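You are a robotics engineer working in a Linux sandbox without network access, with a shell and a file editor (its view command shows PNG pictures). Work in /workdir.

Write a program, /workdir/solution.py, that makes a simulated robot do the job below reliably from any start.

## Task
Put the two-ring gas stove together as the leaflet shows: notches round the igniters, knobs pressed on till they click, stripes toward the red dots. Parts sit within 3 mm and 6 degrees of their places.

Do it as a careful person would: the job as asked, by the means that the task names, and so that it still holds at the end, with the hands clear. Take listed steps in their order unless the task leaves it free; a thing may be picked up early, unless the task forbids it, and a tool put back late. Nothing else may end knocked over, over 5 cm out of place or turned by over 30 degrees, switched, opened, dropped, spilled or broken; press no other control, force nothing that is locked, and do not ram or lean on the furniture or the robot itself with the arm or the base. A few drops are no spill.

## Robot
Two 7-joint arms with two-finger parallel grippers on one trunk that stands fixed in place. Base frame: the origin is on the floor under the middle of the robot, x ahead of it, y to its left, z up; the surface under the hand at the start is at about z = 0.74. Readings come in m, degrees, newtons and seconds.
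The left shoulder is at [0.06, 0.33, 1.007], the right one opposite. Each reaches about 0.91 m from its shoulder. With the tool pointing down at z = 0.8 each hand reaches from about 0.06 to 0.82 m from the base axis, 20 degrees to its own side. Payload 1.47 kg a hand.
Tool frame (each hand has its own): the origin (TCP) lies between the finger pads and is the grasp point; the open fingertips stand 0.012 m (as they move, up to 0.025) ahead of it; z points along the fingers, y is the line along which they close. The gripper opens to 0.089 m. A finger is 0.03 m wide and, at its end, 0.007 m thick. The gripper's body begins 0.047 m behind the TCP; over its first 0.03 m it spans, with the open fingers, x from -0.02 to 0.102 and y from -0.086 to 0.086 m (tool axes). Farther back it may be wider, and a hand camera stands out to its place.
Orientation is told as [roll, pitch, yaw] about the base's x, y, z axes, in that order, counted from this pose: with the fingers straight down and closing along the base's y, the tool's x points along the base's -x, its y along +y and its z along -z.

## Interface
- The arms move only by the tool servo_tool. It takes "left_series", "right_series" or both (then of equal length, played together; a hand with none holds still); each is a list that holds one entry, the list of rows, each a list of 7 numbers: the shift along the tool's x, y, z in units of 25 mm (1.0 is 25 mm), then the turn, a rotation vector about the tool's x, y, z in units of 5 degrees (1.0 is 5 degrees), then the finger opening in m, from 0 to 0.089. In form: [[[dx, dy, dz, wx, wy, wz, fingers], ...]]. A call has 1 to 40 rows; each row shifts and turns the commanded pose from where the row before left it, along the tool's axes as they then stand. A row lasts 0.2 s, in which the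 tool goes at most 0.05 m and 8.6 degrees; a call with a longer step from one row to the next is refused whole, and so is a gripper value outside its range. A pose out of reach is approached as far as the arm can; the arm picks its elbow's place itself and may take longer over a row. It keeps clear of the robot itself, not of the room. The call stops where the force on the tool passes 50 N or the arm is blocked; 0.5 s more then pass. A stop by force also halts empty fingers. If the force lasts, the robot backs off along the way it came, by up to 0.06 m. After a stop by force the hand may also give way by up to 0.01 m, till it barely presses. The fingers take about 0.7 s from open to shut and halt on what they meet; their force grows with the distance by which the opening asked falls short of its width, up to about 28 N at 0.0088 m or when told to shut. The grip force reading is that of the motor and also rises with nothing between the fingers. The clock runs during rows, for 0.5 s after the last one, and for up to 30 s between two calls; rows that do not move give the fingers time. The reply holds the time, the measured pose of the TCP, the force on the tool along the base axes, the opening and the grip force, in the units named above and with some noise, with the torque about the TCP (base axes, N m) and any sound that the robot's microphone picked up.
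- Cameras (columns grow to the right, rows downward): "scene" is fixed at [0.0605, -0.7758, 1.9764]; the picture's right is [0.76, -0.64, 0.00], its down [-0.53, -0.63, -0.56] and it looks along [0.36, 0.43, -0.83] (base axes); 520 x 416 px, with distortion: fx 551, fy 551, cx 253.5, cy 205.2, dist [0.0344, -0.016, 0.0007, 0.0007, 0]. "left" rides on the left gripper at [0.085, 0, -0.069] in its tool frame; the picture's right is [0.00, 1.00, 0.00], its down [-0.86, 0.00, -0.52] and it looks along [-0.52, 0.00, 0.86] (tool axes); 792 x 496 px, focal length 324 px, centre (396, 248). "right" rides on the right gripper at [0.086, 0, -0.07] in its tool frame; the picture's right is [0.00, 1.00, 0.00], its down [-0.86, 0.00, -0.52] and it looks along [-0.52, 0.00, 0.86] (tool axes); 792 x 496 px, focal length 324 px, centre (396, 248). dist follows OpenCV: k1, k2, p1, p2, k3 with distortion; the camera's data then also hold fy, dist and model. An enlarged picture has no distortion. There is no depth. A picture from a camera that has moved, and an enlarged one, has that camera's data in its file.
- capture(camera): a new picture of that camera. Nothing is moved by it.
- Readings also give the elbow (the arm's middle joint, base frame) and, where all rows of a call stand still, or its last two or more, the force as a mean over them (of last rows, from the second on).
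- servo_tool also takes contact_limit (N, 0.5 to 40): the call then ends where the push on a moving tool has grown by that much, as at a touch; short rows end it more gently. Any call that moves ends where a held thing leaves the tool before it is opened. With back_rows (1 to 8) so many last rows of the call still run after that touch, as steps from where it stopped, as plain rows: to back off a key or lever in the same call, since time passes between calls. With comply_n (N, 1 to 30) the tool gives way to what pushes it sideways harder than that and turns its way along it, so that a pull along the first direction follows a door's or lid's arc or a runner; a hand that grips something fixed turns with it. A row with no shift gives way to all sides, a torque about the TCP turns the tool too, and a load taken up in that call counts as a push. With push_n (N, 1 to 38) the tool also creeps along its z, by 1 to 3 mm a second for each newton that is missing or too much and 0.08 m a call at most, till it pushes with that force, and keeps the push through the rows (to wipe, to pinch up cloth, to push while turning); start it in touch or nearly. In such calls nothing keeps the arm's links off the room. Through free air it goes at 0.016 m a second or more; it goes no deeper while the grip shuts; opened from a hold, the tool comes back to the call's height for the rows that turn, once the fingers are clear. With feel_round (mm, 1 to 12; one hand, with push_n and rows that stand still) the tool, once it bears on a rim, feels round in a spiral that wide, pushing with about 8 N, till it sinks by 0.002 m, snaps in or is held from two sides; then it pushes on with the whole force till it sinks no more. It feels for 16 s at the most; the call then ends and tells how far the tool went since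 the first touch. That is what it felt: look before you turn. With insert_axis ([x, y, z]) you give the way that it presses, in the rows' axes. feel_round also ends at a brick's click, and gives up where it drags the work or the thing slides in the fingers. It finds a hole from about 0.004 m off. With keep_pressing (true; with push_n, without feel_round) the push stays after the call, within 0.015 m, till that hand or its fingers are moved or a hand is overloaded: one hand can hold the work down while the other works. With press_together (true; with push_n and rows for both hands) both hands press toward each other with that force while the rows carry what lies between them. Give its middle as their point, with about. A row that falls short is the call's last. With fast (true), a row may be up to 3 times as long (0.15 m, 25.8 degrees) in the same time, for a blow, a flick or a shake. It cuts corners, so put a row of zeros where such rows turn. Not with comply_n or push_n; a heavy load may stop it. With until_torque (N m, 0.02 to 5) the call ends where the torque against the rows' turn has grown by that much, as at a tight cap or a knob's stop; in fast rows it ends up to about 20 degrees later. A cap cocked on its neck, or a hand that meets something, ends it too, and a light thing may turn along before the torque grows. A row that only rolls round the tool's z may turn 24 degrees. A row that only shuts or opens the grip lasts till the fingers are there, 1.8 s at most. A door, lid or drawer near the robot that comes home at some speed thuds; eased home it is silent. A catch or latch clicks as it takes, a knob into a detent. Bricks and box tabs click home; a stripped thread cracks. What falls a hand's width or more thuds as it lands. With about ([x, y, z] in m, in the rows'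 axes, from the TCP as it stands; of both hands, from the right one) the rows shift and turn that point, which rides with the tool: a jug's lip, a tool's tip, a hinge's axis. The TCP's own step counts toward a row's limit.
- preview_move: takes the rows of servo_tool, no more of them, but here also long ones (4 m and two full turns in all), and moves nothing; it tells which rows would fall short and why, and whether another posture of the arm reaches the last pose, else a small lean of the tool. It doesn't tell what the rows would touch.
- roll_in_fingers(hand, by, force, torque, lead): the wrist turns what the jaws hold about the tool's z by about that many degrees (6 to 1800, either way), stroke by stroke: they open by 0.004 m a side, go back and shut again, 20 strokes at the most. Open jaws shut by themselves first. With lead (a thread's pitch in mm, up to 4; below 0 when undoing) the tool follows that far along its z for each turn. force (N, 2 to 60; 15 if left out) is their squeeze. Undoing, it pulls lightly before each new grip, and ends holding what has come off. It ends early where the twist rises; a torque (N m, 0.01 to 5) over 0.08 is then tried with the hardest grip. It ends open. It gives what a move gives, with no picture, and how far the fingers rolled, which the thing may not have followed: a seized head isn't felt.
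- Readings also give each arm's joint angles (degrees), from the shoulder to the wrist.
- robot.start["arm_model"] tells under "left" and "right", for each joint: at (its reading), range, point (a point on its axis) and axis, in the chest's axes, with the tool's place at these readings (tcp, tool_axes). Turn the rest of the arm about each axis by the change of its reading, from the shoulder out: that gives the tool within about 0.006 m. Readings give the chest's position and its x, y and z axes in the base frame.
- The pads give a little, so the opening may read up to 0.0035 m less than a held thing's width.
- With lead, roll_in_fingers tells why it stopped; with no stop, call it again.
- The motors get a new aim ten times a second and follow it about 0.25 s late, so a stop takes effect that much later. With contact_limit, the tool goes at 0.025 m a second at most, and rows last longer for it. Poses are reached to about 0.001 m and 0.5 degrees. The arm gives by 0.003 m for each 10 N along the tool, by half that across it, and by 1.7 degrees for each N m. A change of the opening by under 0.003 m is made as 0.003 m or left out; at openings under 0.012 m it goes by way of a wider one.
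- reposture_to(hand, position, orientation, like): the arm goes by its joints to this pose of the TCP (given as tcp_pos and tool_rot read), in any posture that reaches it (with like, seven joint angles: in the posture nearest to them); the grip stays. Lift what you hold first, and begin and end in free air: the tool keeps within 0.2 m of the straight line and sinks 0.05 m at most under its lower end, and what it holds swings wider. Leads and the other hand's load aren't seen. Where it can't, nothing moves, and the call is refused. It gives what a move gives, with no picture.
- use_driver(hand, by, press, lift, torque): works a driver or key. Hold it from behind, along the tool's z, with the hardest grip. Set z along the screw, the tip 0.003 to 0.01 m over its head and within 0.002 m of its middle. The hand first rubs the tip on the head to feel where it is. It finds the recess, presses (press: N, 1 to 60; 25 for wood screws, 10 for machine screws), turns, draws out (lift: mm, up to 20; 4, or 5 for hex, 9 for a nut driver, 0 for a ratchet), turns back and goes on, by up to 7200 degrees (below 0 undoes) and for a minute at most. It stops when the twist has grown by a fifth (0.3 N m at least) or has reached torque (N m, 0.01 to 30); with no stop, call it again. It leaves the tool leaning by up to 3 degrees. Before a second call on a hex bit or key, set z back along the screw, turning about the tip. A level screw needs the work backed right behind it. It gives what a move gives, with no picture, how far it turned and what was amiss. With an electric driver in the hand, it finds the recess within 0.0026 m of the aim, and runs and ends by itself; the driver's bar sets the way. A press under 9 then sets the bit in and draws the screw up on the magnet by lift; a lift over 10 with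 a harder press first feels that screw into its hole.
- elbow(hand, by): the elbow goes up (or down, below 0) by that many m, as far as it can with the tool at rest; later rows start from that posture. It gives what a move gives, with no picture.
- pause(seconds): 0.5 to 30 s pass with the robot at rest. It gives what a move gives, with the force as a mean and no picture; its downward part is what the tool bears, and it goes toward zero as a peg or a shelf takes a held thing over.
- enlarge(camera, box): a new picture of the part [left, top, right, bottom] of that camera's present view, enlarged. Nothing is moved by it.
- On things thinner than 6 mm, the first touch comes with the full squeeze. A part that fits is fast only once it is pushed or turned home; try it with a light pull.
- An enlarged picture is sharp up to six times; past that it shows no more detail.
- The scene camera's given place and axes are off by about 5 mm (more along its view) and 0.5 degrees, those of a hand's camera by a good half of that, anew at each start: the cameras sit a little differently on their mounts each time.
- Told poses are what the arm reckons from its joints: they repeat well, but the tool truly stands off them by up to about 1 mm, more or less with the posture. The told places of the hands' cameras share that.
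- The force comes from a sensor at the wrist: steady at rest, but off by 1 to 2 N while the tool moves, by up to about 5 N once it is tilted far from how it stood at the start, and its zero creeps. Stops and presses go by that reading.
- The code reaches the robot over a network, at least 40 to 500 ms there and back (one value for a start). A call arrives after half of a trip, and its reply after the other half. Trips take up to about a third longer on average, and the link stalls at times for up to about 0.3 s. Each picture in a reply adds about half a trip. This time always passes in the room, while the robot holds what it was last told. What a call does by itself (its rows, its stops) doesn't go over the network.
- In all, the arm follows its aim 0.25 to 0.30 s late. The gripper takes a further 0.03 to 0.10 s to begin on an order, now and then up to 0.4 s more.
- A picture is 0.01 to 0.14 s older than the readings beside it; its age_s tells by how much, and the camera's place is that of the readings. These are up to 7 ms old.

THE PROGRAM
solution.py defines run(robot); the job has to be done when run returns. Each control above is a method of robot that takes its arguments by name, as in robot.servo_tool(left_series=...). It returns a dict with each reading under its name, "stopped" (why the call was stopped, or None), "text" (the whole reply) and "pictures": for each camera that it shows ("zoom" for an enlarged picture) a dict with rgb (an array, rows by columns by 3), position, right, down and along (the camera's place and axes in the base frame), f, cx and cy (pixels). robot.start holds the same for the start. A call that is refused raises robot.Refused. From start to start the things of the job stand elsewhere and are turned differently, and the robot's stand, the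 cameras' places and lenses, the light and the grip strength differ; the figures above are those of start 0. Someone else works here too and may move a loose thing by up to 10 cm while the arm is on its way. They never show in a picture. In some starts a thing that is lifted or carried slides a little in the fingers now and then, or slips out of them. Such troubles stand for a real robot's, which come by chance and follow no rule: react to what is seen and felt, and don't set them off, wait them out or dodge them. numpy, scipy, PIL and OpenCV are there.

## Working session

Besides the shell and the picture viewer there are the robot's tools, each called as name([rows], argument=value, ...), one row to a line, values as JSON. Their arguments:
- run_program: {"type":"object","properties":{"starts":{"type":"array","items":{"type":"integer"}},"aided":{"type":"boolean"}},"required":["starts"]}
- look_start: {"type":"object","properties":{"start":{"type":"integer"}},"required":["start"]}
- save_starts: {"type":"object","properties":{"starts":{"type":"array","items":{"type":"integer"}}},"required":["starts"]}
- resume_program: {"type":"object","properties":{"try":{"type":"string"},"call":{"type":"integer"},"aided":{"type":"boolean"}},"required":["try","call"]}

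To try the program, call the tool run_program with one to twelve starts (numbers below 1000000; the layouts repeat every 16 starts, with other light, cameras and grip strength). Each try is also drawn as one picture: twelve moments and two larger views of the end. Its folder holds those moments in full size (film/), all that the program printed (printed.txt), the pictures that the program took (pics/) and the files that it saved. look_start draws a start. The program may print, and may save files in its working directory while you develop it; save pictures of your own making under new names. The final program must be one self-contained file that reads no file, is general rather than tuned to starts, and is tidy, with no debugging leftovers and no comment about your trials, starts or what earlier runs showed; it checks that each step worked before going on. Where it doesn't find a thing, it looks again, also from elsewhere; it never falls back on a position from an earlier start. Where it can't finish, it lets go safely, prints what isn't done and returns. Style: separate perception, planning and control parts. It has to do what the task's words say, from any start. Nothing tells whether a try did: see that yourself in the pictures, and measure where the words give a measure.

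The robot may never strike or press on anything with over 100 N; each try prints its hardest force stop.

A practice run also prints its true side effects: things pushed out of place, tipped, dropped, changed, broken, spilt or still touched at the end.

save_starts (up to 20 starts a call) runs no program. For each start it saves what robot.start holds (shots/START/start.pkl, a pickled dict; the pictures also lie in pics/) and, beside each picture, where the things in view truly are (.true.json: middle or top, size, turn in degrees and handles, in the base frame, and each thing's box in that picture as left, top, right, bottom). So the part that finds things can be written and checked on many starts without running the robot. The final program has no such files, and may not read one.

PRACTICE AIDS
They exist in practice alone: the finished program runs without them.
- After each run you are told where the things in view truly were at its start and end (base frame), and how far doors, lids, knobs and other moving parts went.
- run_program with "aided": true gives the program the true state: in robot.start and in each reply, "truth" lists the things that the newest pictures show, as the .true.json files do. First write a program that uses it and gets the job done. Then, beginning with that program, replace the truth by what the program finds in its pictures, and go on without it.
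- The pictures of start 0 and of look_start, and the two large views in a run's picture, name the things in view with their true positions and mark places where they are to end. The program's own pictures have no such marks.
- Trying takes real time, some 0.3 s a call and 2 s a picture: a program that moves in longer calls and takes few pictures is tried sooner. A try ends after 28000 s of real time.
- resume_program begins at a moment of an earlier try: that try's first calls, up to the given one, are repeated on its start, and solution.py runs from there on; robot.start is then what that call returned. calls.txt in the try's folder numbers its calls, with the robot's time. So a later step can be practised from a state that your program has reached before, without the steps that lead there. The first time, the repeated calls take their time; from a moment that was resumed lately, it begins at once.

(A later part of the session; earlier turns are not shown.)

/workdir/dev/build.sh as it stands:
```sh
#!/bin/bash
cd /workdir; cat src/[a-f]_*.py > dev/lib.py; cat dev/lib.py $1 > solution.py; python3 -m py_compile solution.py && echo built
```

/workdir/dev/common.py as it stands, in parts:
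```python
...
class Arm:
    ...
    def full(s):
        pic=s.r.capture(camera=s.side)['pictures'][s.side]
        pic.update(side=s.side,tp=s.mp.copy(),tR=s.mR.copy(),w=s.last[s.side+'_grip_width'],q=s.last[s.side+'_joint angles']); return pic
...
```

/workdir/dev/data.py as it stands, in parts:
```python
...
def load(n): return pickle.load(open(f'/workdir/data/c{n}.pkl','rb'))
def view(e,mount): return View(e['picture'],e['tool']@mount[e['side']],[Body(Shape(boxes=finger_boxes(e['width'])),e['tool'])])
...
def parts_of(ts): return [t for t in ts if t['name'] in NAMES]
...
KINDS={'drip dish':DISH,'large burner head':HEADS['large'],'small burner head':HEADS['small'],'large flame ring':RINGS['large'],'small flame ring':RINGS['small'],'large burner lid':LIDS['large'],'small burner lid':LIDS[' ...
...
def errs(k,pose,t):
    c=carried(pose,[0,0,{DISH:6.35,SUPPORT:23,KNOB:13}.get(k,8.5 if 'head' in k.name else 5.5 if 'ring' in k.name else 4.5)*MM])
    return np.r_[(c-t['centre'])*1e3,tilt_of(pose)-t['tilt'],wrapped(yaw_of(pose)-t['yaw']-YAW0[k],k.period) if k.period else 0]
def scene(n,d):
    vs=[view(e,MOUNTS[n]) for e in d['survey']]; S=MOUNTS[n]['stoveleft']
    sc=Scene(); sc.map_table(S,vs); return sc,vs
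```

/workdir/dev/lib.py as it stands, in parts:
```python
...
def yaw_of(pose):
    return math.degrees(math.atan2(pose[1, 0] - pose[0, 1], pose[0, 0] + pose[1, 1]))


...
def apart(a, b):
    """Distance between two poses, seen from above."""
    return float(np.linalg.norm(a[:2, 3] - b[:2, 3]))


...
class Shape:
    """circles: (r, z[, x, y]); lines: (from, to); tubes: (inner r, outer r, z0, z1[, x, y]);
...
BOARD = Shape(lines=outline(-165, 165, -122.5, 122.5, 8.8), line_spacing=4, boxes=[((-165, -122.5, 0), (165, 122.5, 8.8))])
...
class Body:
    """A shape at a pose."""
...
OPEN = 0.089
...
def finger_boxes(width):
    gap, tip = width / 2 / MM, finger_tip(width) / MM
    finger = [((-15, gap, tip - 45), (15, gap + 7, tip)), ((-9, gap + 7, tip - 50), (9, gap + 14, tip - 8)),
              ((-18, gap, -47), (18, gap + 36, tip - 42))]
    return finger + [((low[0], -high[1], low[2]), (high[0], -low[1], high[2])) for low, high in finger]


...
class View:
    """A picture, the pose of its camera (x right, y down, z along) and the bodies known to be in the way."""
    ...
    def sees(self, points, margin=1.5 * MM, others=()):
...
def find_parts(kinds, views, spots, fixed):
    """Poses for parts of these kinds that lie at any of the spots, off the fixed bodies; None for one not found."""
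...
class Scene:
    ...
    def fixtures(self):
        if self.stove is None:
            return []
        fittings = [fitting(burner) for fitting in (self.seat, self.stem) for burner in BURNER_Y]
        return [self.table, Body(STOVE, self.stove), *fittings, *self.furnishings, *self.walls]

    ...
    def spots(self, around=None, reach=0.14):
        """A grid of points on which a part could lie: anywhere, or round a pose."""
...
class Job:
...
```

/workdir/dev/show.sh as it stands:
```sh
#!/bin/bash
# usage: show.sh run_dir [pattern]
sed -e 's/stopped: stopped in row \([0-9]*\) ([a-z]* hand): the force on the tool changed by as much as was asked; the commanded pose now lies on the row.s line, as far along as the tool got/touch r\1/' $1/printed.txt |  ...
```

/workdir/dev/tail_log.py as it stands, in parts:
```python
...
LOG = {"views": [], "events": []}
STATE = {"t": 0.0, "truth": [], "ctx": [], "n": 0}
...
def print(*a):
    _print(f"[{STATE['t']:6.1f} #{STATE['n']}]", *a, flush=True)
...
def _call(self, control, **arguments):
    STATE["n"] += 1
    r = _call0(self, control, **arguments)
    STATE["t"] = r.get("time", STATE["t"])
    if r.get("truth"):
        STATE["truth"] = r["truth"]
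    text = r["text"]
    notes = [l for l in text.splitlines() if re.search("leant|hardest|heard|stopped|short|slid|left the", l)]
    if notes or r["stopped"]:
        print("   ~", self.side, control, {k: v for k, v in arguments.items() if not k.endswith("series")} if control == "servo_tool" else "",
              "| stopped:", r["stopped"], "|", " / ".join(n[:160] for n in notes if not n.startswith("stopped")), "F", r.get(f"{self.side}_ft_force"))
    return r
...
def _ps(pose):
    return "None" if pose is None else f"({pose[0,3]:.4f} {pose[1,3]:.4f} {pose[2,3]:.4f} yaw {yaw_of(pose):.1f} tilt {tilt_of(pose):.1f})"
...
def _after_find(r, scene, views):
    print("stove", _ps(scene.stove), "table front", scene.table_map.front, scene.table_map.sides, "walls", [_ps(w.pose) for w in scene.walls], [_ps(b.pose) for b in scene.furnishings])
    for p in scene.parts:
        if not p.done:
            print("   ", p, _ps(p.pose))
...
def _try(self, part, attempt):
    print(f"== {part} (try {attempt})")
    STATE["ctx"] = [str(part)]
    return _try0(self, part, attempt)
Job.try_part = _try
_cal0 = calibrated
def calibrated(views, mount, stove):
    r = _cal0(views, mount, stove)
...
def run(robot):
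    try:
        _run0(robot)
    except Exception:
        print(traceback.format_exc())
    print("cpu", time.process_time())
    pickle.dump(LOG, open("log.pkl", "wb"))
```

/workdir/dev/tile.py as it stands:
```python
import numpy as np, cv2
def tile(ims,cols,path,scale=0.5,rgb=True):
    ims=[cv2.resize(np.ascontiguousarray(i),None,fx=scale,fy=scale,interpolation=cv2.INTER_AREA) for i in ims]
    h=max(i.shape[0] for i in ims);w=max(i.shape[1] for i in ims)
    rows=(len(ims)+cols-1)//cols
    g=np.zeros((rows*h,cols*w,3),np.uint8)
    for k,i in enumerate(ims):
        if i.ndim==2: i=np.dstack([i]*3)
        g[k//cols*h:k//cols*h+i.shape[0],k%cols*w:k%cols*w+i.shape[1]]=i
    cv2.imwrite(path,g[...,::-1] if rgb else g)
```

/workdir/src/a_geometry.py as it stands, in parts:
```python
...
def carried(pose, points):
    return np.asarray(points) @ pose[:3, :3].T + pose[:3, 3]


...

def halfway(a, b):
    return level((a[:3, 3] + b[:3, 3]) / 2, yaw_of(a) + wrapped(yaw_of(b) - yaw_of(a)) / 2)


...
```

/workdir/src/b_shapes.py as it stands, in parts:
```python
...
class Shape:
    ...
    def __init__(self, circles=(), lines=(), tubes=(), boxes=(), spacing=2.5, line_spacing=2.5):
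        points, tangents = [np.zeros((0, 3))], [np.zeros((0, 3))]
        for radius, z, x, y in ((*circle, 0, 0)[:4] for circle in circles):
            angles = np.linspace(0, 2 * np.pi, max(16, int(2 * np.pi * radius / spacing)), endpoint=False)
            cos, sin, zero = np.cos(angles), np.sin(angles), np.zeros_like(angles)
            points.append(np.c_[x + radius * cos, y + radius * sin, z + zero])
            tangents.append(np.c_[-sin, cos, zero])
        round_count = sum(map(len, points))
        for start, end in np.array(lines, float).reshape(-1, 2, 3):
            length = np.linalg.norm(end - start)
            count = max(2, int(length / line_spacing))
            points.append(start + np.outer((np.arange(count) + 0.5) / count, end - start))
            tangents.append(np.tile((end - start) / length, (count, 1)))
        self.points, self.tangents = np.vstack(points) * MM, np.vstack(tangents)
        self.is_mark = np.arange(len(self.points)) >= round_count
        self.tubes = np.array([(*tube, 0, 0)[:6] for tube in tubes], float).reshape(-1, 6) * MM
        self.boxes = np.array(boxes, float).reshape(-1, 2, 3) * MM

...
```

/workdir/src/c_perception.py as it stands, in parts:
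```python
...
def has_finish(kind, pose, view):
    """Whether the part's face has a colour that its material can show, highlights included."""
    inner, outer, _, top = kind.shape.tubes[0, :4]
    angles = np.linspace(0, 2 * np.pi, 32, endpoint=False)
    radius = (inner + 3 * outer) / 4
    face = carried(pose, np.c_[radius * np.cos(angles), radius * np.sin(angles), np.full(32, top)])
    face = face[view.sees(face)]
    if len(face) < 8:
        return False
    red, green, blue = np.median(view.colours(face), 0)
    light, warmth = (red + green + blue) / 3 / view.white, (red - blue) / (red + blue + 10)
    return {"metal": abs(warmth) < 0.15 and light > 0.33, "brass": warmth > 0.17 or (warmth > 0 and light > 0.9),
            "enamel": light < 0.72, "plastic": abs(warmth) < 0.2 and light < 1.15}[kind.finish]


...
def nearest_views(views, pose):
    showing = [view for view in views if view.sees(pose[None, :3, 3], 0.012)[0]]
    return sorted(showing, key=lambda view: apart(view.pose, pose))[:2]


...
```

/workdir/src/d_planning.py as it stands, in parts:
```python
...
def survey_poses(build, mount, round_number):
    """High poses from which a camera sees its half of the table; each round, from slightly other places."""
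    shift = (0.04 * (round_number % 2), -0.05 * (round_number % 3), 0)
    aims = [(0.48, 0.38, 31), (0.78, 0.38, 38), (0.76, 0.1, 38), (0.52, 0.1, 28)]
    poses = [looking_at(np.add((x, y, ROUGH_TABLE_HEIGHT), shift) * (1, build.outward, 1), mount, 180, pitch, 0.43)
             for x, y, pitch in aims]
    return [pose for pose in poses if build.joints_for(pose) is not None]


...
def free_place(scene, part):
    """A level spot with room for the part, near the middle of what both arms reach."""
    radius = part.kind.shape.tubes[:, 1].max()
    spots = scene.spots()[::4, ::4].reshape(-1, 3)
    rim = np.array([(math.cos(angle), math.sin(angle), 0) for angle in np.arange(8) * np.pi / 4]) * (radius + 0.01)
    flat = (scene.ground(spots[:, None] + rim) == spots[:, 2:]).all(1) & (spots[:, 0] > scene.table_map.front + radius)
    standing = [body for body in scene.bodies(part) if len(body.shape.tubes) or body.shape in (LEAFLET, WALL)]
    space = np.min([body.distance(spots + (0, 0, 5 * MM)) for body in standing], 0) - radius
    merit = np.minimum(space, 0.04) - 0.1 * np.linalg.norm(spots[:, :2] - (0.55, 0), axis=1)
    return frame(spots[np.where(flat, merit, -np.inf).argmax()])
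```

```bash
cd /workdir && cat > dev/t_find.py <<'EOF'
import sys; sys.path.insert(0,'/workdir/dev')
from data import *
import lib
DEBUG=[]; m0=lib.measured
def m(kind,pose,*a,**k):
    r=m0(kind,pose,*a,**k); DEBUG.append((kind,r[0],r[1],pose)); return r
lib.measured=m
for n in map(int,sys.argv[1:]):
    d=load(n); sc,vs=scene(n,d); t=time.time(); DEBUG.clear()
    kinds=[p.kind for p in sc.parts]
    found=find_parts(kinds,vs,sc.spots(),sc.fixtures()); t=time.time()-t
    T=parts_of([t for e in d['survey'] for t in e['truth']])
    line=f'{n} {t:.0f}s '; lo=[]; 
    for k,p in zip(kinds,found):
        if p is None:
            line+=f'\n   MISSING {k.name}'
            for x in DEBUG:
                if x[0] is k: line+=f'\n      {x[3][:3,3]*1e3} {x[1][:3,3]*1e3} {x[2]:.2f}'
            line+=str([(t['centre'],t['tilt']) for t in T if KINDS[t['name']] is k])
            continue
        tr=min([t for t in T if KINDS[t['name']] is k],key=lambda t:np.linalg.norm(p[:3,3]-t['centre']))
        e=errs(k,p,tr); s=[x[2] for x in DEBUG if x[1] is p][0]; lo.append(s)
        if np.abs(e[:3]).max()>3 or abs(e[3])>7 or abs(e[4])>8: line+=f"\n   {k.name} err {e} tilt {tr['tilt']} score {s:.2f}"
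    false=[(round(x[2],2),x[0].name) for x in DEBUG if not any(p is not None and apart(x[1],p)<0.015 for p in found)]
    print(line,'\n  ',np.array(lo),'false',sorted(false)[::-1][:3],len(DEBUG),flush=True)
EOF
python3 dev/t_find.py 20; python3 - <<'EOF'
import sys; sys.path.insert(0,'/workdir/dev')
from data import *
d=load(20); sc,vs=scene(20,d)
cv2.imwrite('/workdir/v.png',np.vstack([np.hstack([v.rgb for v in vs[i:i+2]]) for i in range(0,len(vs)-1,2)])[...,::-1])
print(len(vs))
EOF
```

```text
20 32s 
   MISSING knob
      [562.   270.   748.59] [561.74 269.89 746.59] 0.56
      [307.   315.   739.79] [306.26 315.   740.62] 0.96
      [490.   306.   748.59] [489.03 305.96 751.58] 0.29
      [379.   468.   748.59] [381.99 468.91 743.49] 0.26
      [610.   450.   748.59] [610.39 450.53 743.49] 0.36
      [547.   177.   739.79] [542.85 176.37 740.22] 0.31
      [ 358.   -258.    748.59] [ 358.06 -258.01  748.58] 0.00
      [ 616.   -306.    748.59] [ 614.48 -308.4   752.72] 0.51
      [ 574.   -444.    748.59] [ 571.87 -440.74  752.1 ] 0.38
      [ 637.   -429.    748.59] [ 638.21 -429.65  749.54] 0.24
      [ 586.   -426.    748.59] [ 586.96 -424.68  752.11] 0.38
      [487.   321.   748.59] [489.02 316.88 750.34] 0.33
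      [ 502.   -279.    748.59] [ 498.68 -281.15  736.39] 0.47
      [598.   -48.   796.29] [593.61 -50.31 801.87] 0.30[([0.306, 0.315, 0.753], 0), ([0.358, -0.256, 0.762], 0), ([0.306, 0.315, 0.753], 0), ([0.358, -0.256, 0.762], 0), ([0.306, 0.315, 0.753], 0), ([0.358, -0.256, 0.762], 0), ([0.306, 0.315, 0.753], 0), ([0.358, -0.256, 0.762], 0), ([0.306, 0.315, 0.753], 0), ([0.358, -0.256, 0.762], 0), ([0.306, 0.315, 0.753], 0), ([0.358, -0.256, 0.762], 0)] 
   [1.04 0.91 0.99 1.03 0.91 0.97 0.98 0.97 1.05 0.99 0.96] false [(0.57, 'large burner head'), (0.39, 'small burner head'), (0.38, 'knob')] 81
6
```

```bash
cd /workdir && cat > /tmp/a.py <<'EOF'
import sys; sys.path.insert(0,'/workdir/dev')
from data import *
class R: pass
r=R(); r.start=pickle.load(open('shots/4/start.pkl','rb')); job=Job(r)
xs=np.arange(1.3,0.1,-0.004); ys=np.arange(0.9,-0.9,-0.004)
G=np.dstack(np.meshgrid(xs,ys,0.745,indexing='ij'))
ims=[]
for rnd in range(3):
    cnt=np.zeros(G.shape[:2])
    for a in job.arms:
        P=survey_poses(a.build,a.mount,rnd); print(len(P),[p[:3,3] for p in P])
        for p in P:
            v=View(a.lens.picture,p@a.mount,[Body(Shape(boxes=finger_boxes(OPEN)),p)])
            cnt+=(v.sees(G.reshape(-1,3),0.025)&(np.linalg.norm(G.reshape(-1,3)-v.pose[:3,3],axis=1)<0.62)).reshape(cnt.shape)
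    im=cv2.applyColorMap((np.minimum(cnt,4)*60).astype(np.uint8),cv2.COLORMAP_VIRIDIS)
    for n in range(16,32):
        d=load(n)
        for t in parts_of([t for e in d['survey'] for t in e['truth']]):
            cv2.circle(im,(int((0.9-t['centre'][1])/0.004),int((1.3-t['centre'][0])/0.004)),1,(0,0,255),-1)
        if rnd==0:
            sc,vs=scene(n,d); print(n,round(sc.table_map.front,3),sc.table_map.sides,sc.stove[:2,3],round(yaw_of(sc.stove)))
    ims.append(im)
cv2.imwrite('v.png',np.hstack(ims))
EOF
python3 /tmp/a.py
```

```text
4 [array([0.35, 0.38, 1.06]), array([0.62, 0.38, 1.04]), array([0.6 , 0.1 , 1.04]), array([0.41, 0.1 , 1.06])]
4 [array([ 0.35, -0.38,  1.06]), array([ 0.62, -0.38,  1.04]), array([ 0.6 , -0.1 ,  1.04]), array([ 0.41, -0.1 ,  1.06])]
16 0.397 [-0.61  0.58] [ 0.55 -0.05] 0
17 0.394 [-0.57  0.63] [ 0.55 -0.  ] 0
18 0.442 [-0.57  0.63] [0.6 0. ] 0
19 0.397 [-0.62  0.58] [ 0.55 -0.05] 0
20 0.298 [-0.57  0.63] [0.49 0.05] -90
21 0.394 [-0.47  0.73] [0.55 0.1 ] 0
22 0.439 [-0.47  0.73] [0.6 0.1] 0
23 0.439 [-0.61  0.58] [ 0.59 -0.05] 1
24 0.445 [-0.47  0.73] [0.59 0.1 ] -1
25 0.298 [-0.57  0.63] [0.45 0.  ] 0
26 0.298 [-0.52  0.68] [0.45 0.05] 0
27 0.346 [-0.61  0.58] [ 0.5  -0.05] 0
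28 0.397 [-0.52  0.68] [0.55 0.05] 0
29 0.397 [-0.57  0.63] [0.55 0.  ] 0
30 0.346 [-0.52  0.68] [0.5  0.05] 0
31 0.445 [-0.47  0.73] [0.6 0.1] 0
4 [array([0.39, 0.33, 1.06]), array([0.66, 0.33, 1.04]), array([0.64, 0.05, 1.04]), array([0.45, 0.05, 1.06])]
4 [array([ 0.39, -0.33,  1.06]), array([ 0.66, -0.33,  1.04]), array([ 0.64, -0.05,  1.04]), array([ 0.45, -0.05,  1.06])]
4 [array([0.35, 0.28, 1.06]), array([0.62, 0.28, 1.04]), array([0.6 , 0.  , 1.04]), array([0.41, 0.  , 1.06])]
4 [array([ 0.35, -0.28,  1.06]), array([ 0.62, -0.28,  1.04]), array([ 0.6 , -0.  ,  1.04]), array([ 0.41, -0.  ,  1.06])]
```

View /workdir/v.png

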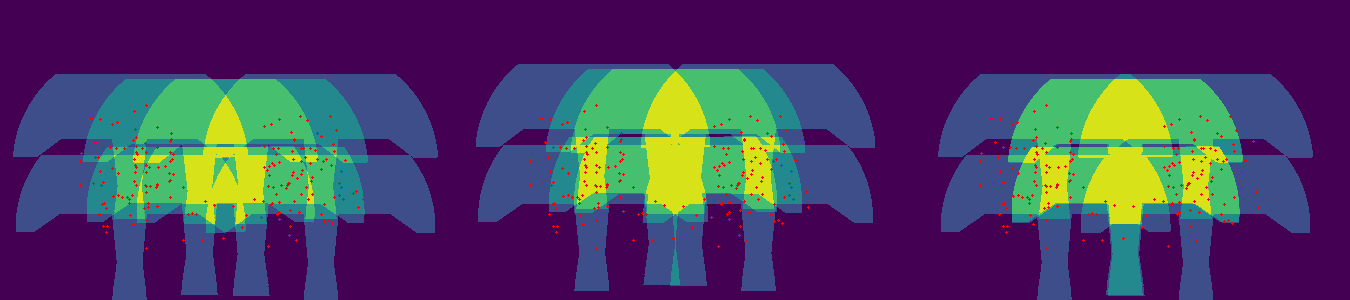

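```bash
cd /workdir && python3 - <<'EOF'
p='src/c_perception.py'; s=open(p).read()
s=s.replace('''    showing = [view for view in views if view.sees(pose[None, :3, 3], 0.012)[0]]
''','''    """The two nearest of the views that show the middle of a part at that pose."""
    showing = [view for view in views if view.sees(carried(pose, circle(0.012, 8))).all()]
''')
s=s.replace('''    angles = np.linspace(0, 2 * np.pi, 32, endpoint=False)
    radius = (inner + 3 * outer) / 4
    face = carried(pose, np.c_[radius * np.cos(angles), radius * np.sin(angles), np.full(32, top)])
''','''    face = carried(pose, circle((inner + 3 * outer) / 4, 32) + (0, 0, top))
''')
open(p,'w').write(s)
p='src/a_geometry.py'; s=open(p).read()
s=s.replace('''def halfway(a, b):''','''def circle(radius, count):
    angles = np.linspace(0, 2 * np.pi, count, endpoint=False)
    return radius * np.c_[np.cos(angles), np.sin(angles), np.zeros(count)]


def halfway(a, b):''')
open(p,'w').write(s)
p='src/b_shapes.py'; s=open(p).read()
s=s.replace('''        for radius, z, x, y in ((*circle, 0, 0)[:4] for circle in circles):
            angles = np.linspace(0, 2 * np.pi, max(16, int(2 * np.pi * radius / spacing)), endpoint=False)
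            cos, sin, zero = np.cos(angles), np.sin(angles), np.zeros_like(angles)
            points.append(np.c_[x + radius * cos, y + radius * sin, z + zero])
            tangents.append(np.c_[-sin, cos, zero])
''','''        for radius, z, x, y in ((*entry, 0, 0)[:4] for entry in circles):
            outward = circle(1, max(16, int(2 * np.pi * radius / spacing)))
            points.append(radius * outward + (x, y, z))
            tangents.append(np.cross((0, 0, 1), outward))
''')
open(p,'w').write(s)
p='src/d_planning.py'; s=open(p).read()
s=s.replace('''    rim = np.array([(math.cos(angle), math.sin(angle), 0) for angle in np.arange(8) * np.pi / 4]) * (radius + 0.01)
''','''    rim = circle(radius + 0.01, 8)
''')
s=s.replace("aims = [(0.48, 0.38, 31), (0.78, 0.38, 38), (0.76, 0.1, 38), (0.52, 0.1, 28)]","aims = [(0.44, 0.4, 28), (0.72, 0.4, 38), (0.7, 0.12, 38), (0.46, 0.12, 26)]")
open(p,'w').write(s)
EOF
dev/build.sh; sed -i 's/cnt+=(v.sees(G.reshape(-1,3),0.025)&/cnt+=(np.all([v.sees(G.reshape(-1,3)+c) for c in circle(0.02,6)],0)\&/; s/if rnd==0:/if 0:/' /tmp/a.py; python3 /tmp/a.py
```

```text
built
4 [array([0.33, 0.4 , 1.06]), array([0.56, 0.4 , 1.04]), array([0.54, 0.12, 1.04]), array([0.36, 0.12, 1.07])]
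4 [array([ 0.33, -0.4 ,  1.06]), array([ 0.56, -0.4 ,  1.04]), array([ 0.54, -0.12,  1.04]), array([ 0.36, -0.12,  1.07])]
4 [array([0.37, 0.35, 1.06]), array([0.6 , 0.35, 1.04]), array([0.58, 0.07, 1.04]), array([0.4 , 0.07, 1.07])]
4 [array([ 0.37, -0.35,  1.06]), array([ 0.6 , -0.35,  1.04]), array([ 0.58, -0.07,  1.04]), array([ 0.4 , -0.07,  1.07])]
4 [array([0.33, 0.3 , 1.06]), array([0.56, 0.3 , 1.04]), array([0.54, 0.02, 1.04]), array([0.36, 0.02, 1.07])]
4 [array([ 0.33, -0.3 ,  1.06]), array([ 0.56, -0.3 ,  1.04]), array([ 0.54, -0.02,  1.04]), array([ 0.36, -0.02,  1.07])]
```

View /workdir/v.png

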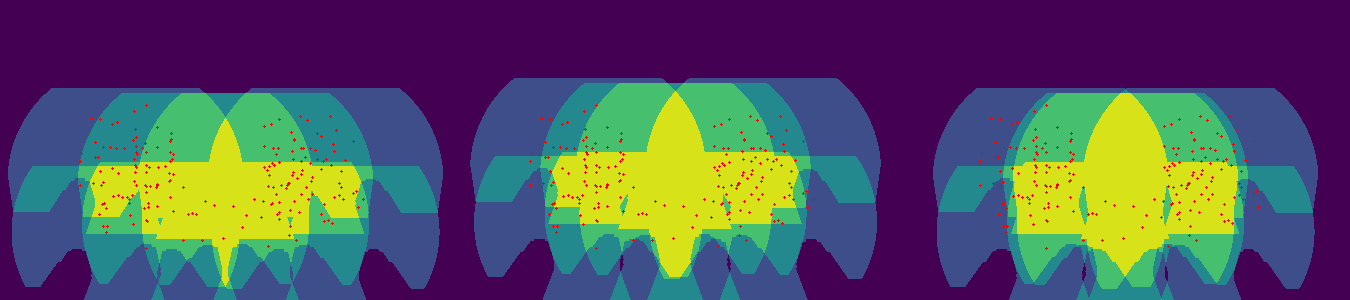

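```bash
cd /workdir && sed -i 's/aims = .*/aims = [(0.45, 0.4, 29), (0.78, 0.4, 38), (0.76, 0.12, 38), (0.47, 0.12, 27)]/' src/d_planning.py && dev/build.sh && python3 /tmp/a.py | head -2 && python3 - <<'EOF'
p='/workdir/dev/tail_log.py'; s=open(p).read()
s=s.replace('''    STATE["ctx"] = [str(part)]
''','''    STATE["ctx"] = [str(part)]
    sc = self.scene
    LOG.setdefault("scenes", []).append(dict(n=STATE["n"], stove=sc.stove, height=sc.table_map.height, front=sc.table_map.front, sides=sc.table_map.sides, walls=[w.pose for w in sc.walls],
        furnishings=[(b.shape is BOARD, b.pose) for b in sc.furnishings], parts=[(p.pose, p.done) for p in sc.parts]))
''')
s=s.replace('''"table front", scene.table_map.front, scene.table_map.sides, "walls", [_ps(w.pose) for w in scene.walls], [_ps(b.pose) for b in scene.furnishings])''','''"table front", round(scene.table_map.front, 3), scene.table_map.sides, "walls", [round(w.pose[1, 3], 3) for w in scene.walls])
    print("furnishings", [_ps(b.pose) for b in scene.furnishings])''')
s=s.replace('''"| stopped:", r["stopped"], "|",''','''"|", str(r["stopped"]).split(";")[0].replace("the force on the tool changed by as much as was asked", "touch").replace("stopped in ", ""), "|",''')
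s=s.replace('''    print("cpu", time.process_time())
''','''    print("cpu", time.process_time())
    print("." * 2500)
''')
open(p,'w').write(s)
EOF
dev/build.sh dev/tail_log.py
```

```text
built
4 [array([0.34, 0.4 , 1.06]), array([0.62, 0.4 , 1.04]), array([0.6 , 0.12, 1.04]), array([0.37, 0.12, 1.06])]
4 [array([ 0.34, -0.4 ,  1.06]), array([ 0.62, -0.4 ,  1.04]), array([ 0.6 , -0.12,  1.04]), array([ 0.37, -0.12,  1.06])]
built
```

run_program(starts=[34,35,36,37,38,39], aided=true)

```text
start 34: the program ran to its end; ended at 621 s after 378 calls; force stops 0; side effects: none; picture: runs/015_start34/film.png
truly, at the start (base frame, m): two-ring gas stove middle [0.676, 0.0, 0.778], turned -90.0 degrees; drip dish middle [0.512, 0.412, 0.755], turned -33.0 degrees; large burner head middle [0.63, 0.268, 0.757], turned -124.0 degrees; large flame ring middle [0.712, 0.269, 0.754], turned -89.0 degrees; large burner lid middle [0.79, 0.27, 0.753], turned -89.0 degrees; round pan support middle [0.802, 0.449, 0.77], turned -127.0 degrees; drip dish middle [0.565, -0.459, 0.755], turned 66.0 degrees; small burner head middle [0.612, -0.272, 0.757], turned -52.0 degrees; small flame ring middle [0.694, -0.268, 0.754], turned -87.0 degrees; small burner lid middle [0.772, -0.264, 0.753], turned -87.0 degrees; round pan support middle [0.768, -0.37, 0.772], turned -2.0 degrees; stove knob middle [0.493, 0.077, 0.753], turned 4.0 degrees; stove knob middle [0.501, -0.116, 0.753], turned 11.0 degrees; grey drying board middle [0.651, -0.348, 0.744], turned -87.0 degrees
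truly, at the end (base frame, m): two-ring gas stove middle [0.677, 0.0, 0.778], turned -90.0 degrees; drip dish middle [0.695, 0.092, 0.802], turned -62.0 degrees; large burner head middle [0.695, 0.093, 0.808], turned -91.0 degrees; large burner lid middle [0.696, 0.093, 0.823], turned -44.0 degrees; round pan support middle [0.695, 0.092, 0.819], turned 180.0 degrees; drip dish middle [0.696, -0.093, 0.802], turned 97.0 degrees; small burner head middle [0.696, -0.093, 0.808], turned -91.0 degrees; small burner lid middle [0.697, -0.092, 0.823], turned -57.0 degrees; round pan support middle [0.695, -0.093, 0.819], turned 90.0 degrees; stove knob middle [0.573, 0.093, 0.812], turned -90.0 degrees; stove knob middle [0.573, -0.093, 0.812], turned -90.0 degrees
..........................................................................................................................................................................................................................................................................................................................................................................................................................................................................................................................................................................................................................................................................................................................................................................................................................................................................................................................................................................................................................................................................................................................................................................................................................................................................................................................................................................................................................................................................................................................................................................................................................................................................................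.........................................................................................................................................................................................................................................................................................................................................................................................................................................................................................................................................................................................................................................................................................................................................................................................................................................................................................................

start 35: the program ran to its end; ended at 672 s after 398 calls; force stops 0; side effects: none; picture: runs/015_start35/film.png
truly, at the start (base frame, m): two-ring gas stove middle [0.627, -0.05, 0.778], turned -90.0 degrees; drip dish middle [0.519, 0.37, 0.755], turned -175.0 degrees; large burner head middle [0.58, 0.22, 0.757], turned 63.0 degrees; large flame ring middle [0.663, 0.211, 0.754], turned -87.0 degrees; large burner lid middle [0.741, 0.215, 0.753], turned -87.0 degrees; round pan support middle [0.664, 0.361, 0.772], turned 176.0 degrees; drip dish middle [0.535, -0.525, 0.755], turned -97.0 degrees; small burner head middle [0.55, -0.325, 0.757], turned -115.0 degrees; small flame ring middle [0.655, -0.395, 0.754], turned 25.0 degrees; small burner lid middle [0.671, -0.32, 0.753], turned -165.0 degrees; round pan support middle [0.735, -0.512, 0.769], turned -104.0 degrees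; stove knob middle [0.443, 0.113, 0.753], turned -33.0 degrees; stove knob middle [0.441, -0.21, 0.753], turned 115.0 degrees; grey drying board middle [0.597, -0.399, 0.744], turned -91.0 degrees; grey drying board middle [0.613, 0.286, 0.744], turned -87.0 degrees
truly, at the end (base frame, m): two-ring gas stove middle [0.627, -0.05, 0.778], turned -90.0 degrees; drip dish middle [0.646, 0.043, 0.802], turned 154.0 degrees; large burner head middle [0.645, 0.043, 0.808], turned -90.0 degrees; large burner lid middle [0.647, 0.042, 0.823], turned -132.0 degrees; round pan support middle [0.646, 0.043, 0.819], turned 90.0 degrees; drip dish middle [0.646, -0.142, 0.802], turned -51.0 degrees; small burner head middle [0.646, -0.143, 0.808], turned -90.0 degrees; small burner lid middle [0.647, -0.142, 0.823], turned -165.0 degrees; round pan support middle [0.646, -0.141, 0.819], turned 0.0 degrees; stove knob middle [0.523, 0.043, 0.812], turned -90.0 degrees; stove knob middle [0.523, -0.143, 0.812], turned -90.0 degrees; grey drying board middle [0.597, -0.399, 0.744], turned -91.0 degrees; grey drying board middle [0.613, 0.286, 0.744], turned -87.0 degrees
..............................................................................................................................................................................................................................................................................................................................................................................................................................................................................................................................................................................................................................................................................................................................................................................................................................................................................................................................................................................................................................................................................................................................................................................................................................................................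.....................................................................................................................................................................................................................................................................................................................................................................................................................................................................................................................................................................................................................................................................................................................................................................................................................................................................................................................................................................................................................................................................................................................................................................................................................................................................................................................................

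start 36: the program ran to its end; ended at 710 s after 437 calls; force stops 0; side effects: none; picture: runs/015_start36/film.png
truly, at the start (base frame, m): two-ring gas stove middle [0.495, -0.03, 0.778], turned -180.0 degrees; drip dish middle [0.395, 0.469, 0.755], turned 50.0 degrees; large burner head middle [0.487, 0.308, 0.757], turned -88.0 degrees; large flame ring middle [0.563, 0.271, 0.754], turned -95.0 degrees; large burner lid middle [0.55, 0.166, 0.744], turned 56.0 degrees; round pan support middle [0.614, 0.498, 0.769], turned 143.0 degrees; drip dish middle [0.407, -0.428, 0.755], turned 83.0 degrees; small burner head middle [0.494, -0.277, 0.757], turned 66.0 degrees; small flame ring middle [0.558, -0.251, 0.754], turned -86.0 degrees; small burner lid middle [0.62, -0.308, 0.753], turned -21.0 degrees; round pan support middle [0.615, -0.465, 0.77], turned -84.0 degrees; stove knob middle [0.306, 0.315, 0.753], turned 148.0 degrees; stove knob middle [0.358, -0.256, 0.762], turned 63.0 degrees; grey drying board middle [0.517, -0.332, 0.744], turned -86.0 degrees; grey drying board middle [0.522, 0.352, 0.744], turned -95.0 degrees; stove leaflet middle [0.858, 0.037, 0.873], turned -93.0 degrees
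truly, at the end (base frame, m): two-ring gas stove middle [0.495, -0.03, 0.778], turned -180.0 degrees; drip dish middle [0.403, -0.049, 0.802], turned -26.0 degrees; large burner head middle [0.589, -0.049, 0.808], turned 180.0 degrees; large burner lid middle [0.59, -0.049, 0.823], turned 116.0 degrees; round pan support middle [0.589, -0.05, 0.819], turned 0.0 degrees; drip dish middle [0.588, -0.048, 0.802], turned 118.0 degrees; small burner head middle [0.403, -0.049, 0.808], turned 180.0 degrees; small flame ring middle [0.403, -0.048, 0.817], turned -43.0 degrees; small burner lid middle [0.404, -0.048, 0.823], turned 25.0 degrees; round pan support middle [0.404, -0.049, 0.819], turned 1.0 degrees; stove knob middle [0.402, 0.073, 0.812], turned 180.0 degrees; stove knob middle [0.588, 0.073, 0.812], turned -179.0 degrees; grey drying board middle [0.517, -0.332, 0.744], turned -86.0 degrees; grey drying board middle [0.522, 0.352, 0.744], turned -95.0 degrees
.....................................................................................................................................................................................................................................................................................................................................................................................................................................................................................................................................................................................................................................................................................................................................................................................................................................................................................................................................................................................................................................................................................................................................................................................................................................................................................................................................................................................................................................................................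..............................................................................................................................................................................................................................................................................................................................................................................................................................................................................................................................................................................................................................................................................................................................................................................................................................................................................................................................................................................................................................................................................................................................

start 37: the program ran to its end; ended at 600 s after 419 calls; force stops 0; side effects: none; picture: runs/015_start37/film.png
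truly, at the start (base frame, m): two-ring gas stove middle [0.626, 0.1, 0.778], turned -90.0 degrees; drip dish middle [0.441, 0.503, 0.755], turned 117.0 degrees; large burner head middle [0.557, 0.355, 0.757], turned -123.0 degrees; large flame ring middle [0.638, 0.358, 0.754], turned -88.0 degrees; large burner lid middle [0.809, 0.432, 0.744], turned -90.0 degrees; round pan support middle [0.655, 0.578, 0.77], turned -39.0 degrees; drip dish middle [0.521, -0.35, 0.755], turned 179.0 degrees; small burner head middle [0.549, -0.193, 0.757], turned -107.0 degrees; small flame ring middle [0.635, -0.176, 0.754], turned 96.0 degrees; small burner lid middle [0.422, -0.216, 0.751], turned 91.0 degrees; round pan support middle [0.708, -0.342, 0.771], turned -34.0 degrees; stove knob middle [0.707, 0.33, 0.762], turned -111.0 degrees; stove knob middle [0.431, -0.144, 0.762], turned 180.0 degrees; grey drying board middle [0.588, 0.434, 0.744], turned -88.0 degrees; grey drying board middle [0.594, -0.231, 0.744], turned -90.0 degrees
truly, at the end (base frame, m): two-ring gas stove middle [0.626, 0.1, 0.778], turned -90.0 degrees; drip dish middle [0.646, 0.193, 0.802], turned 87.0 degrees; large burner head middle [0.646, 0.193, 0.808], turned -90.0 degrees; large burner lid middle [0.647, 0.193, 0.823], turned -121.0 degrees; round pan support middle [0.646, 0.193, 0.819], turned -180.0 degrees; drip dish middle [0.644, 0.008, 0.802], turned -139.0 degrees; small burner head middle [0.646, 0.007, 0.808], turned -90.0 degrees; small burner lid middle [0.646, 0.007, 0.823], turned -179.0 degrees; round pan support middle [0.645, 0.007, 0.819], turned 0.0 degrees; stove knob middle [0.523, 0.193, 0.812], turned -90.0 degrees; stove knob middle [0.523, 0.007, 0.812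], turned -90.0 degrees; grey drying board middle [0.588, 0.434, 0.744], turned -88.0 degrees; grey drying board middle [0.594, -0.231, 0.744], turned -90.0 degrees
...........................................................................................................................................................................................................................................................................................................................................................................................................................................................................................................................................................................................................................................................................................................................................................................................................................................................................................................................................................................................................................................................................................................................................................................................................................................................................................................................................................................................................................................................................................................................................................................................................................................................................................................................................................................................................................................................................................................................................................................................................................................................................................................................................................................................................................................................................................................................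........................................................................................................................................................................................................................................................................

start 38: the program ran to its end; ended at 608 s after 383 calls; force stops 0; side effects: none; picture: runs/015_start38/film.png
truly, at the start (base frame, m): two-ring gas stove middle [0.676, 0.1, 0.778], turned -90.0 degrees; drip dish middle [0.572, 0.485, 0.755], turned -90.0 degrees; large burner head middle [0.632, 0.354, 0.757], turned -125.0 degrees; large flame ring middle [0.713, 0.353, 0.754], turned -90.0 degrees; large burner lid middle [0.456, 0.207, 0.744], turned -142.0 degrees; round pan support middle [0.729, 0.518, 0.772], turned 3.0 degrees; drip dish middle [0.589, -0.351, 0.755], turned -42.0 degrees; small burner head middle [0.637, -0.199, 0.757], turned -169.0 degrees; small flame ring middle [0.716, -0.159, 0.754], turned -90.0 degrees; small burner lid middle [0.794, -0.158, 0.753], turned -90.0 degrees; round pan support middle [0.82, -0.328, 0.77], turned 77.0 degrees; stove knob middle [0.487, 0.381, 0.758], turned 37.0 degrees; stove knob middle [0.476, -0.035, 0.753], turned 43.0 degrees; grey drying board middle [0.669, -0.237, 0.744], turned -90.0 degrees; grey drying board middle [0.667, 0.432, 0.744], turned -90.0 degrees
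truly, at the end (base frame, m): two-ring gas stove middle [0.676, 0.1, 0.778], turned -90.0 degrees; drip dish middle [0.696, 0.194, 0.802], turned -121.0 degrees; large burner head middle [0.696, 0.194, 0.808], turned -90.0 degrees; large burner lid middle [0.696, 0.193, 0.823], turned -127.0 degrees; round pan support middle [0.696, 0.194, 0.819], turned -90.0 degrees; drip dish middle [0.695, 0.008, 0.802], turned 32.0 degrees; small burner head middle [0.696, 0.008, 0.808], turned -89.0 degrees; small burner lid middle [0.696, 0.009, 0.823], turned -105.0 degrees; round pan support middle [0.695, 0.009, 0.819], turned 90.0 degrees; stove knob middle [0.573, 0.193, 0.812], turned -90.0 degrees; stove knob middle [0.573, 0.007, 0.812], turned -90.0 degrees
............................................................................................................................................................................................................................................................................................................................................................................................................................................................................................................................................................................................................................................................................................................................................................................................................................................................................................................................................................................................................................................................................................................................................................................................................................................................................................................................................................................................................................................................................................................................................................................................................................................................................................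.......................................................................................................................................................................................................................................................................................................................................................................................................................................................................................................................................................................................................................................................................................................................................................................................................................................................................................................

start 39: the program ran to its end; ended at 644 s after 387 calls; force stops 0; side effects: none; picture: runs/015_start39/film.png
truly, at the start (base frame, m): two-ring gas stove middle [0.673, -0.047, 0.778], turned -89.0 degrees; drip dish middle [0.573, 0.362, 0.755], turned -97.0 degrees; large burner head middle [0.607, 0.224, 0.757], turned -128.0 degrees; large flame ring middle [0.689, 0.22, 0.754], turned -93.0 degrees; large burner lid middle [0.767, 0.216, 0.753], turned -93.0 degrees; round pan support middle [0.738, 0.365, 0.772], turned 74.0 degrees; drip dish middle [0.526, -0.515, 0.754], turned -93.0 degrees; small burner head middle [0.646, -0.343, 0.757], turned -159.0 degrees; small flame ring middle [0.707, -0.306, 0.754], turned -91.0 degrees; small burner lid middle [0.484, -0.185, 0.744], turned 177.0 degrees; round pan support middle [0.833, -0.423, 0.771], turned -27.0 degrees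; stove knob middle [0.468, 0.322, 0.758], turned 34.0 degrees; stove knob middle [0.479, 0.042, 0.753], turned -32.0 degrees
truly, at the end (base frame, m): two-ring gas stove middle [0.673, -0.047, 0.778], turned -89.0 degrees; drip dish middle [0.69, 0.047, 0.802], turned -140.0 degrees; large burner head middle [0.69, 0.047, 0.808], turned -88.0 degrees; large burner lid middle [0.691, 0.047, 0.823], turned -61.0 degrees; round pan support middle [0.691, 0.048, 0.819], turned 2.0 degrees; drip dish middle [0.694, -0.14, 0.802], turned -48.0 degrees; small burner head middle [0.694, -0.139, 0.808], turned -88.0 degrees; small burner lid middle [0.695, -0.14, 0.823], turned 134.0 degrees; round pan support middle [0.694, -0.14, 0.819], turned 2.0 degrees; stove knob middle [0.567, 0.044, 0.812], turned -88.0 degrees; stove knob middle [0.571, -0.142, 0.812], turned -89.0 degrees
...............................................................................................................................................................................................................................................................................................................................................................................................................................................................................................................................................................................................................................................................................................................................................................................................................................................................................................................................................................................................................................................................................................................................................................................................................................................................................................................................................................................................................................................................................................................................................................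....................................................................................................................................................................................................................................................................................................................................................................................................................................................................................................................................................................................................................................................................................................................................................................................................................................................................................................................................................................................................................................
```

```bash
cd /workdir; sed -i '/"." \* 2500/d' dev/tail_log.py; for n in 34 35 36 37 38 39; do echo "--- $n"; dev/show.sh runs/015_start$n "Trouble|stopped [0-9-]|leant|hardest|gone|Stopped|Not done|together|None\)|None$|cpu|final False|heard: [^s]|Traceback|calibrated" | grep -v "\] *~.*| None |  F"; dev/show.sh runs/015_start$n "lower" | awk '{printf "%s ", $(NF-1)}'; echo; done
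```

```text
--- 34
[  63.6 #45] calibrated: miss 0.22 mount shift [0.28 1.78 2.1 ] [-0.03 -0.07  0.08] (0.5977 -0.0005 0.7969 yaw -0.0 tilt 0.0)
[  88.6 #64] calibrated: miss 0.15 mount shift [-2.47 -0.45 -3.78] [-0.17 -0.36  0.17] (0.5980 0.0006 0.7960 yaw 0.0 tilt 0.0)
[ 553.3 #337] The knob of the large burner stopped 9.5 mm above its place.
[ 621.1 #378] The stove is together.
[ 621.1 #378] cpu 104.50642993
-0.9 -1.2 -0.6 -0.7 -0.0 -0.2 0.4 0.3 0.2 1.4 9.5 9.4 1.7 
--- 35
[  61.8 #45] calibrated: miss 0.25 mount shift [-2.85  0.42 -2.61] [-0.34  0.11 -0.24] (0.5486 -0.0491 0.7945 yaw 0.1 tilt 0.0)
[  86.5 #64] calibrated: miss 0.18 mount shift [-0.47 -2.99 -1.24] [ 0.04 -0.06 -0.06] (0.5483 -0.0494 0.7966 yaw 0.1 tilt 0.0)
[ 263.1 #162] The small burner head stopped 6.4 mm above its place.
[ 603.5 #355] The knob of the large burner stopped 10.6 mm above its place.
[ 672.0 #398] The stove is together.
[ 672.0 #398] cpu 146.861210835
-0.8 -1.1 -0.4 6.4 -0.3 -0.2 -1.1 0.2 0.1 0.3 0.2 10.6 1.8 0.6 
--- 36
[  59.8 #45] calibrated: miss 0.13 mount shift [ 3.26 -3.68  0.63] [-0.    0.38  0.1 ] (0.4950 0.0486 0.7966 yaw -89.9 tilt 0.0)
[  82.9 #64] calibrated: miss 0.16 mount shift [ 0.29 -1.05 -0.45] [-0.07 -0.03  0.19] (0.4947 0.0481 0.7965 yaw -89.9 tilt 0.0)
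[ 132.4 #77] Trouble with the drip dish of the large burner: it slipped out of the fingers.
[ 301.8 #192] Trouble with the large flame ring: it slipped out of the fingers.
[ 427.7 #270] Trouble with the large burner lid: it doesn't sit right.
[ 647.7 #395] The knob of the large burner stopped 10.0 mm above its place.
[ 710.1 #437] The stove is together.
[ 710.1 #437] cpu 215.06642141
-1.0 -1.3 -0.6 -0.5 -0.5 -0.3 0.5 0.8 0.1 0.4 0.6 10.0 1.9 2.4 
--- 37
[  56.3 #45] calibrated: miss 0.36 mount shift [ 0.81  0.28 -0.1 ] [-0.    0.09 -0.16] (0.5470 0.1004 0.7959 yaw 0.0 tilt 0.0)
[  78.6 #64] calibrated: miss 0.12 mount shift [-1.47 -1.13  2.6 ] [-0.07  0.12 -0.12] (0.5480 0.1002 0.7964 yaw 0.1 tilt 0.0)
[ 264.3 #178] Trouble with the large flame ring: the fingers closed to 0.0 mm instead of 47.1.
[ 290.3 #195] Trouble with the large flame ring: it slipped out of the fingers.
[ 330.7 #227]    refresh: gone ['small burner lid']
[ 599.9 #419] The stove is together.
[ 599.9 #419] cpu 83.069755029
-1.4 -1.3 -0.5 -0.7 -0.5 0.1 0.1 -0.2 0.7 0.4 1.5 1.5 
--- 38
[  60.0 #45] calibrated: miss 0.41 mount shift [ 1.97 -0.12  1.06] [-0.06  0.27 -0.19] (0.5980 0.1012 0.7963 yaw 0.1 tilt 0.0)
[  83.9 #64] calibrated: miss 0.14 mount shift [ 1.74 -0.72  0.61] [0.04 0.09 0.16] (0.5979 0.1006 0.7965 yaw 0.1 tilt 0.0)
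[ 608.4 #383] The stove is together.
[ 608.4 #383] cpu 96.973021425
-0.9 -1.3 -0.1 -0.6 0.1 -0.6 0.2 -0.4 0.9 0.4 1.4 1.2 
--- 39
[  64.6 #45] calibrated: miss 0.14 mount shift [-1.06  0.76 -0.32] [-0.04  0.2  -0.26] (0.5944 -0.0483 0.7957 yaw 1.2 tilt 0.0)
[  90.9 #64] calibrated: miss 0.17 mount shift [ 0.45  1.44 -5.82] [-0.26  0.07  0.14] (0.5943 -0.0480 0.7961 yaw 1.2 tilt 0.0)
[ 643.4 #387] The stove is together.
[ 643.4 #387] cpu 88.250116646
-1.2 -0.8 -0.4 -0.3 -0.3 -0.9 0.1 -0.0 0.8 0.4 1.8 1.3 
```

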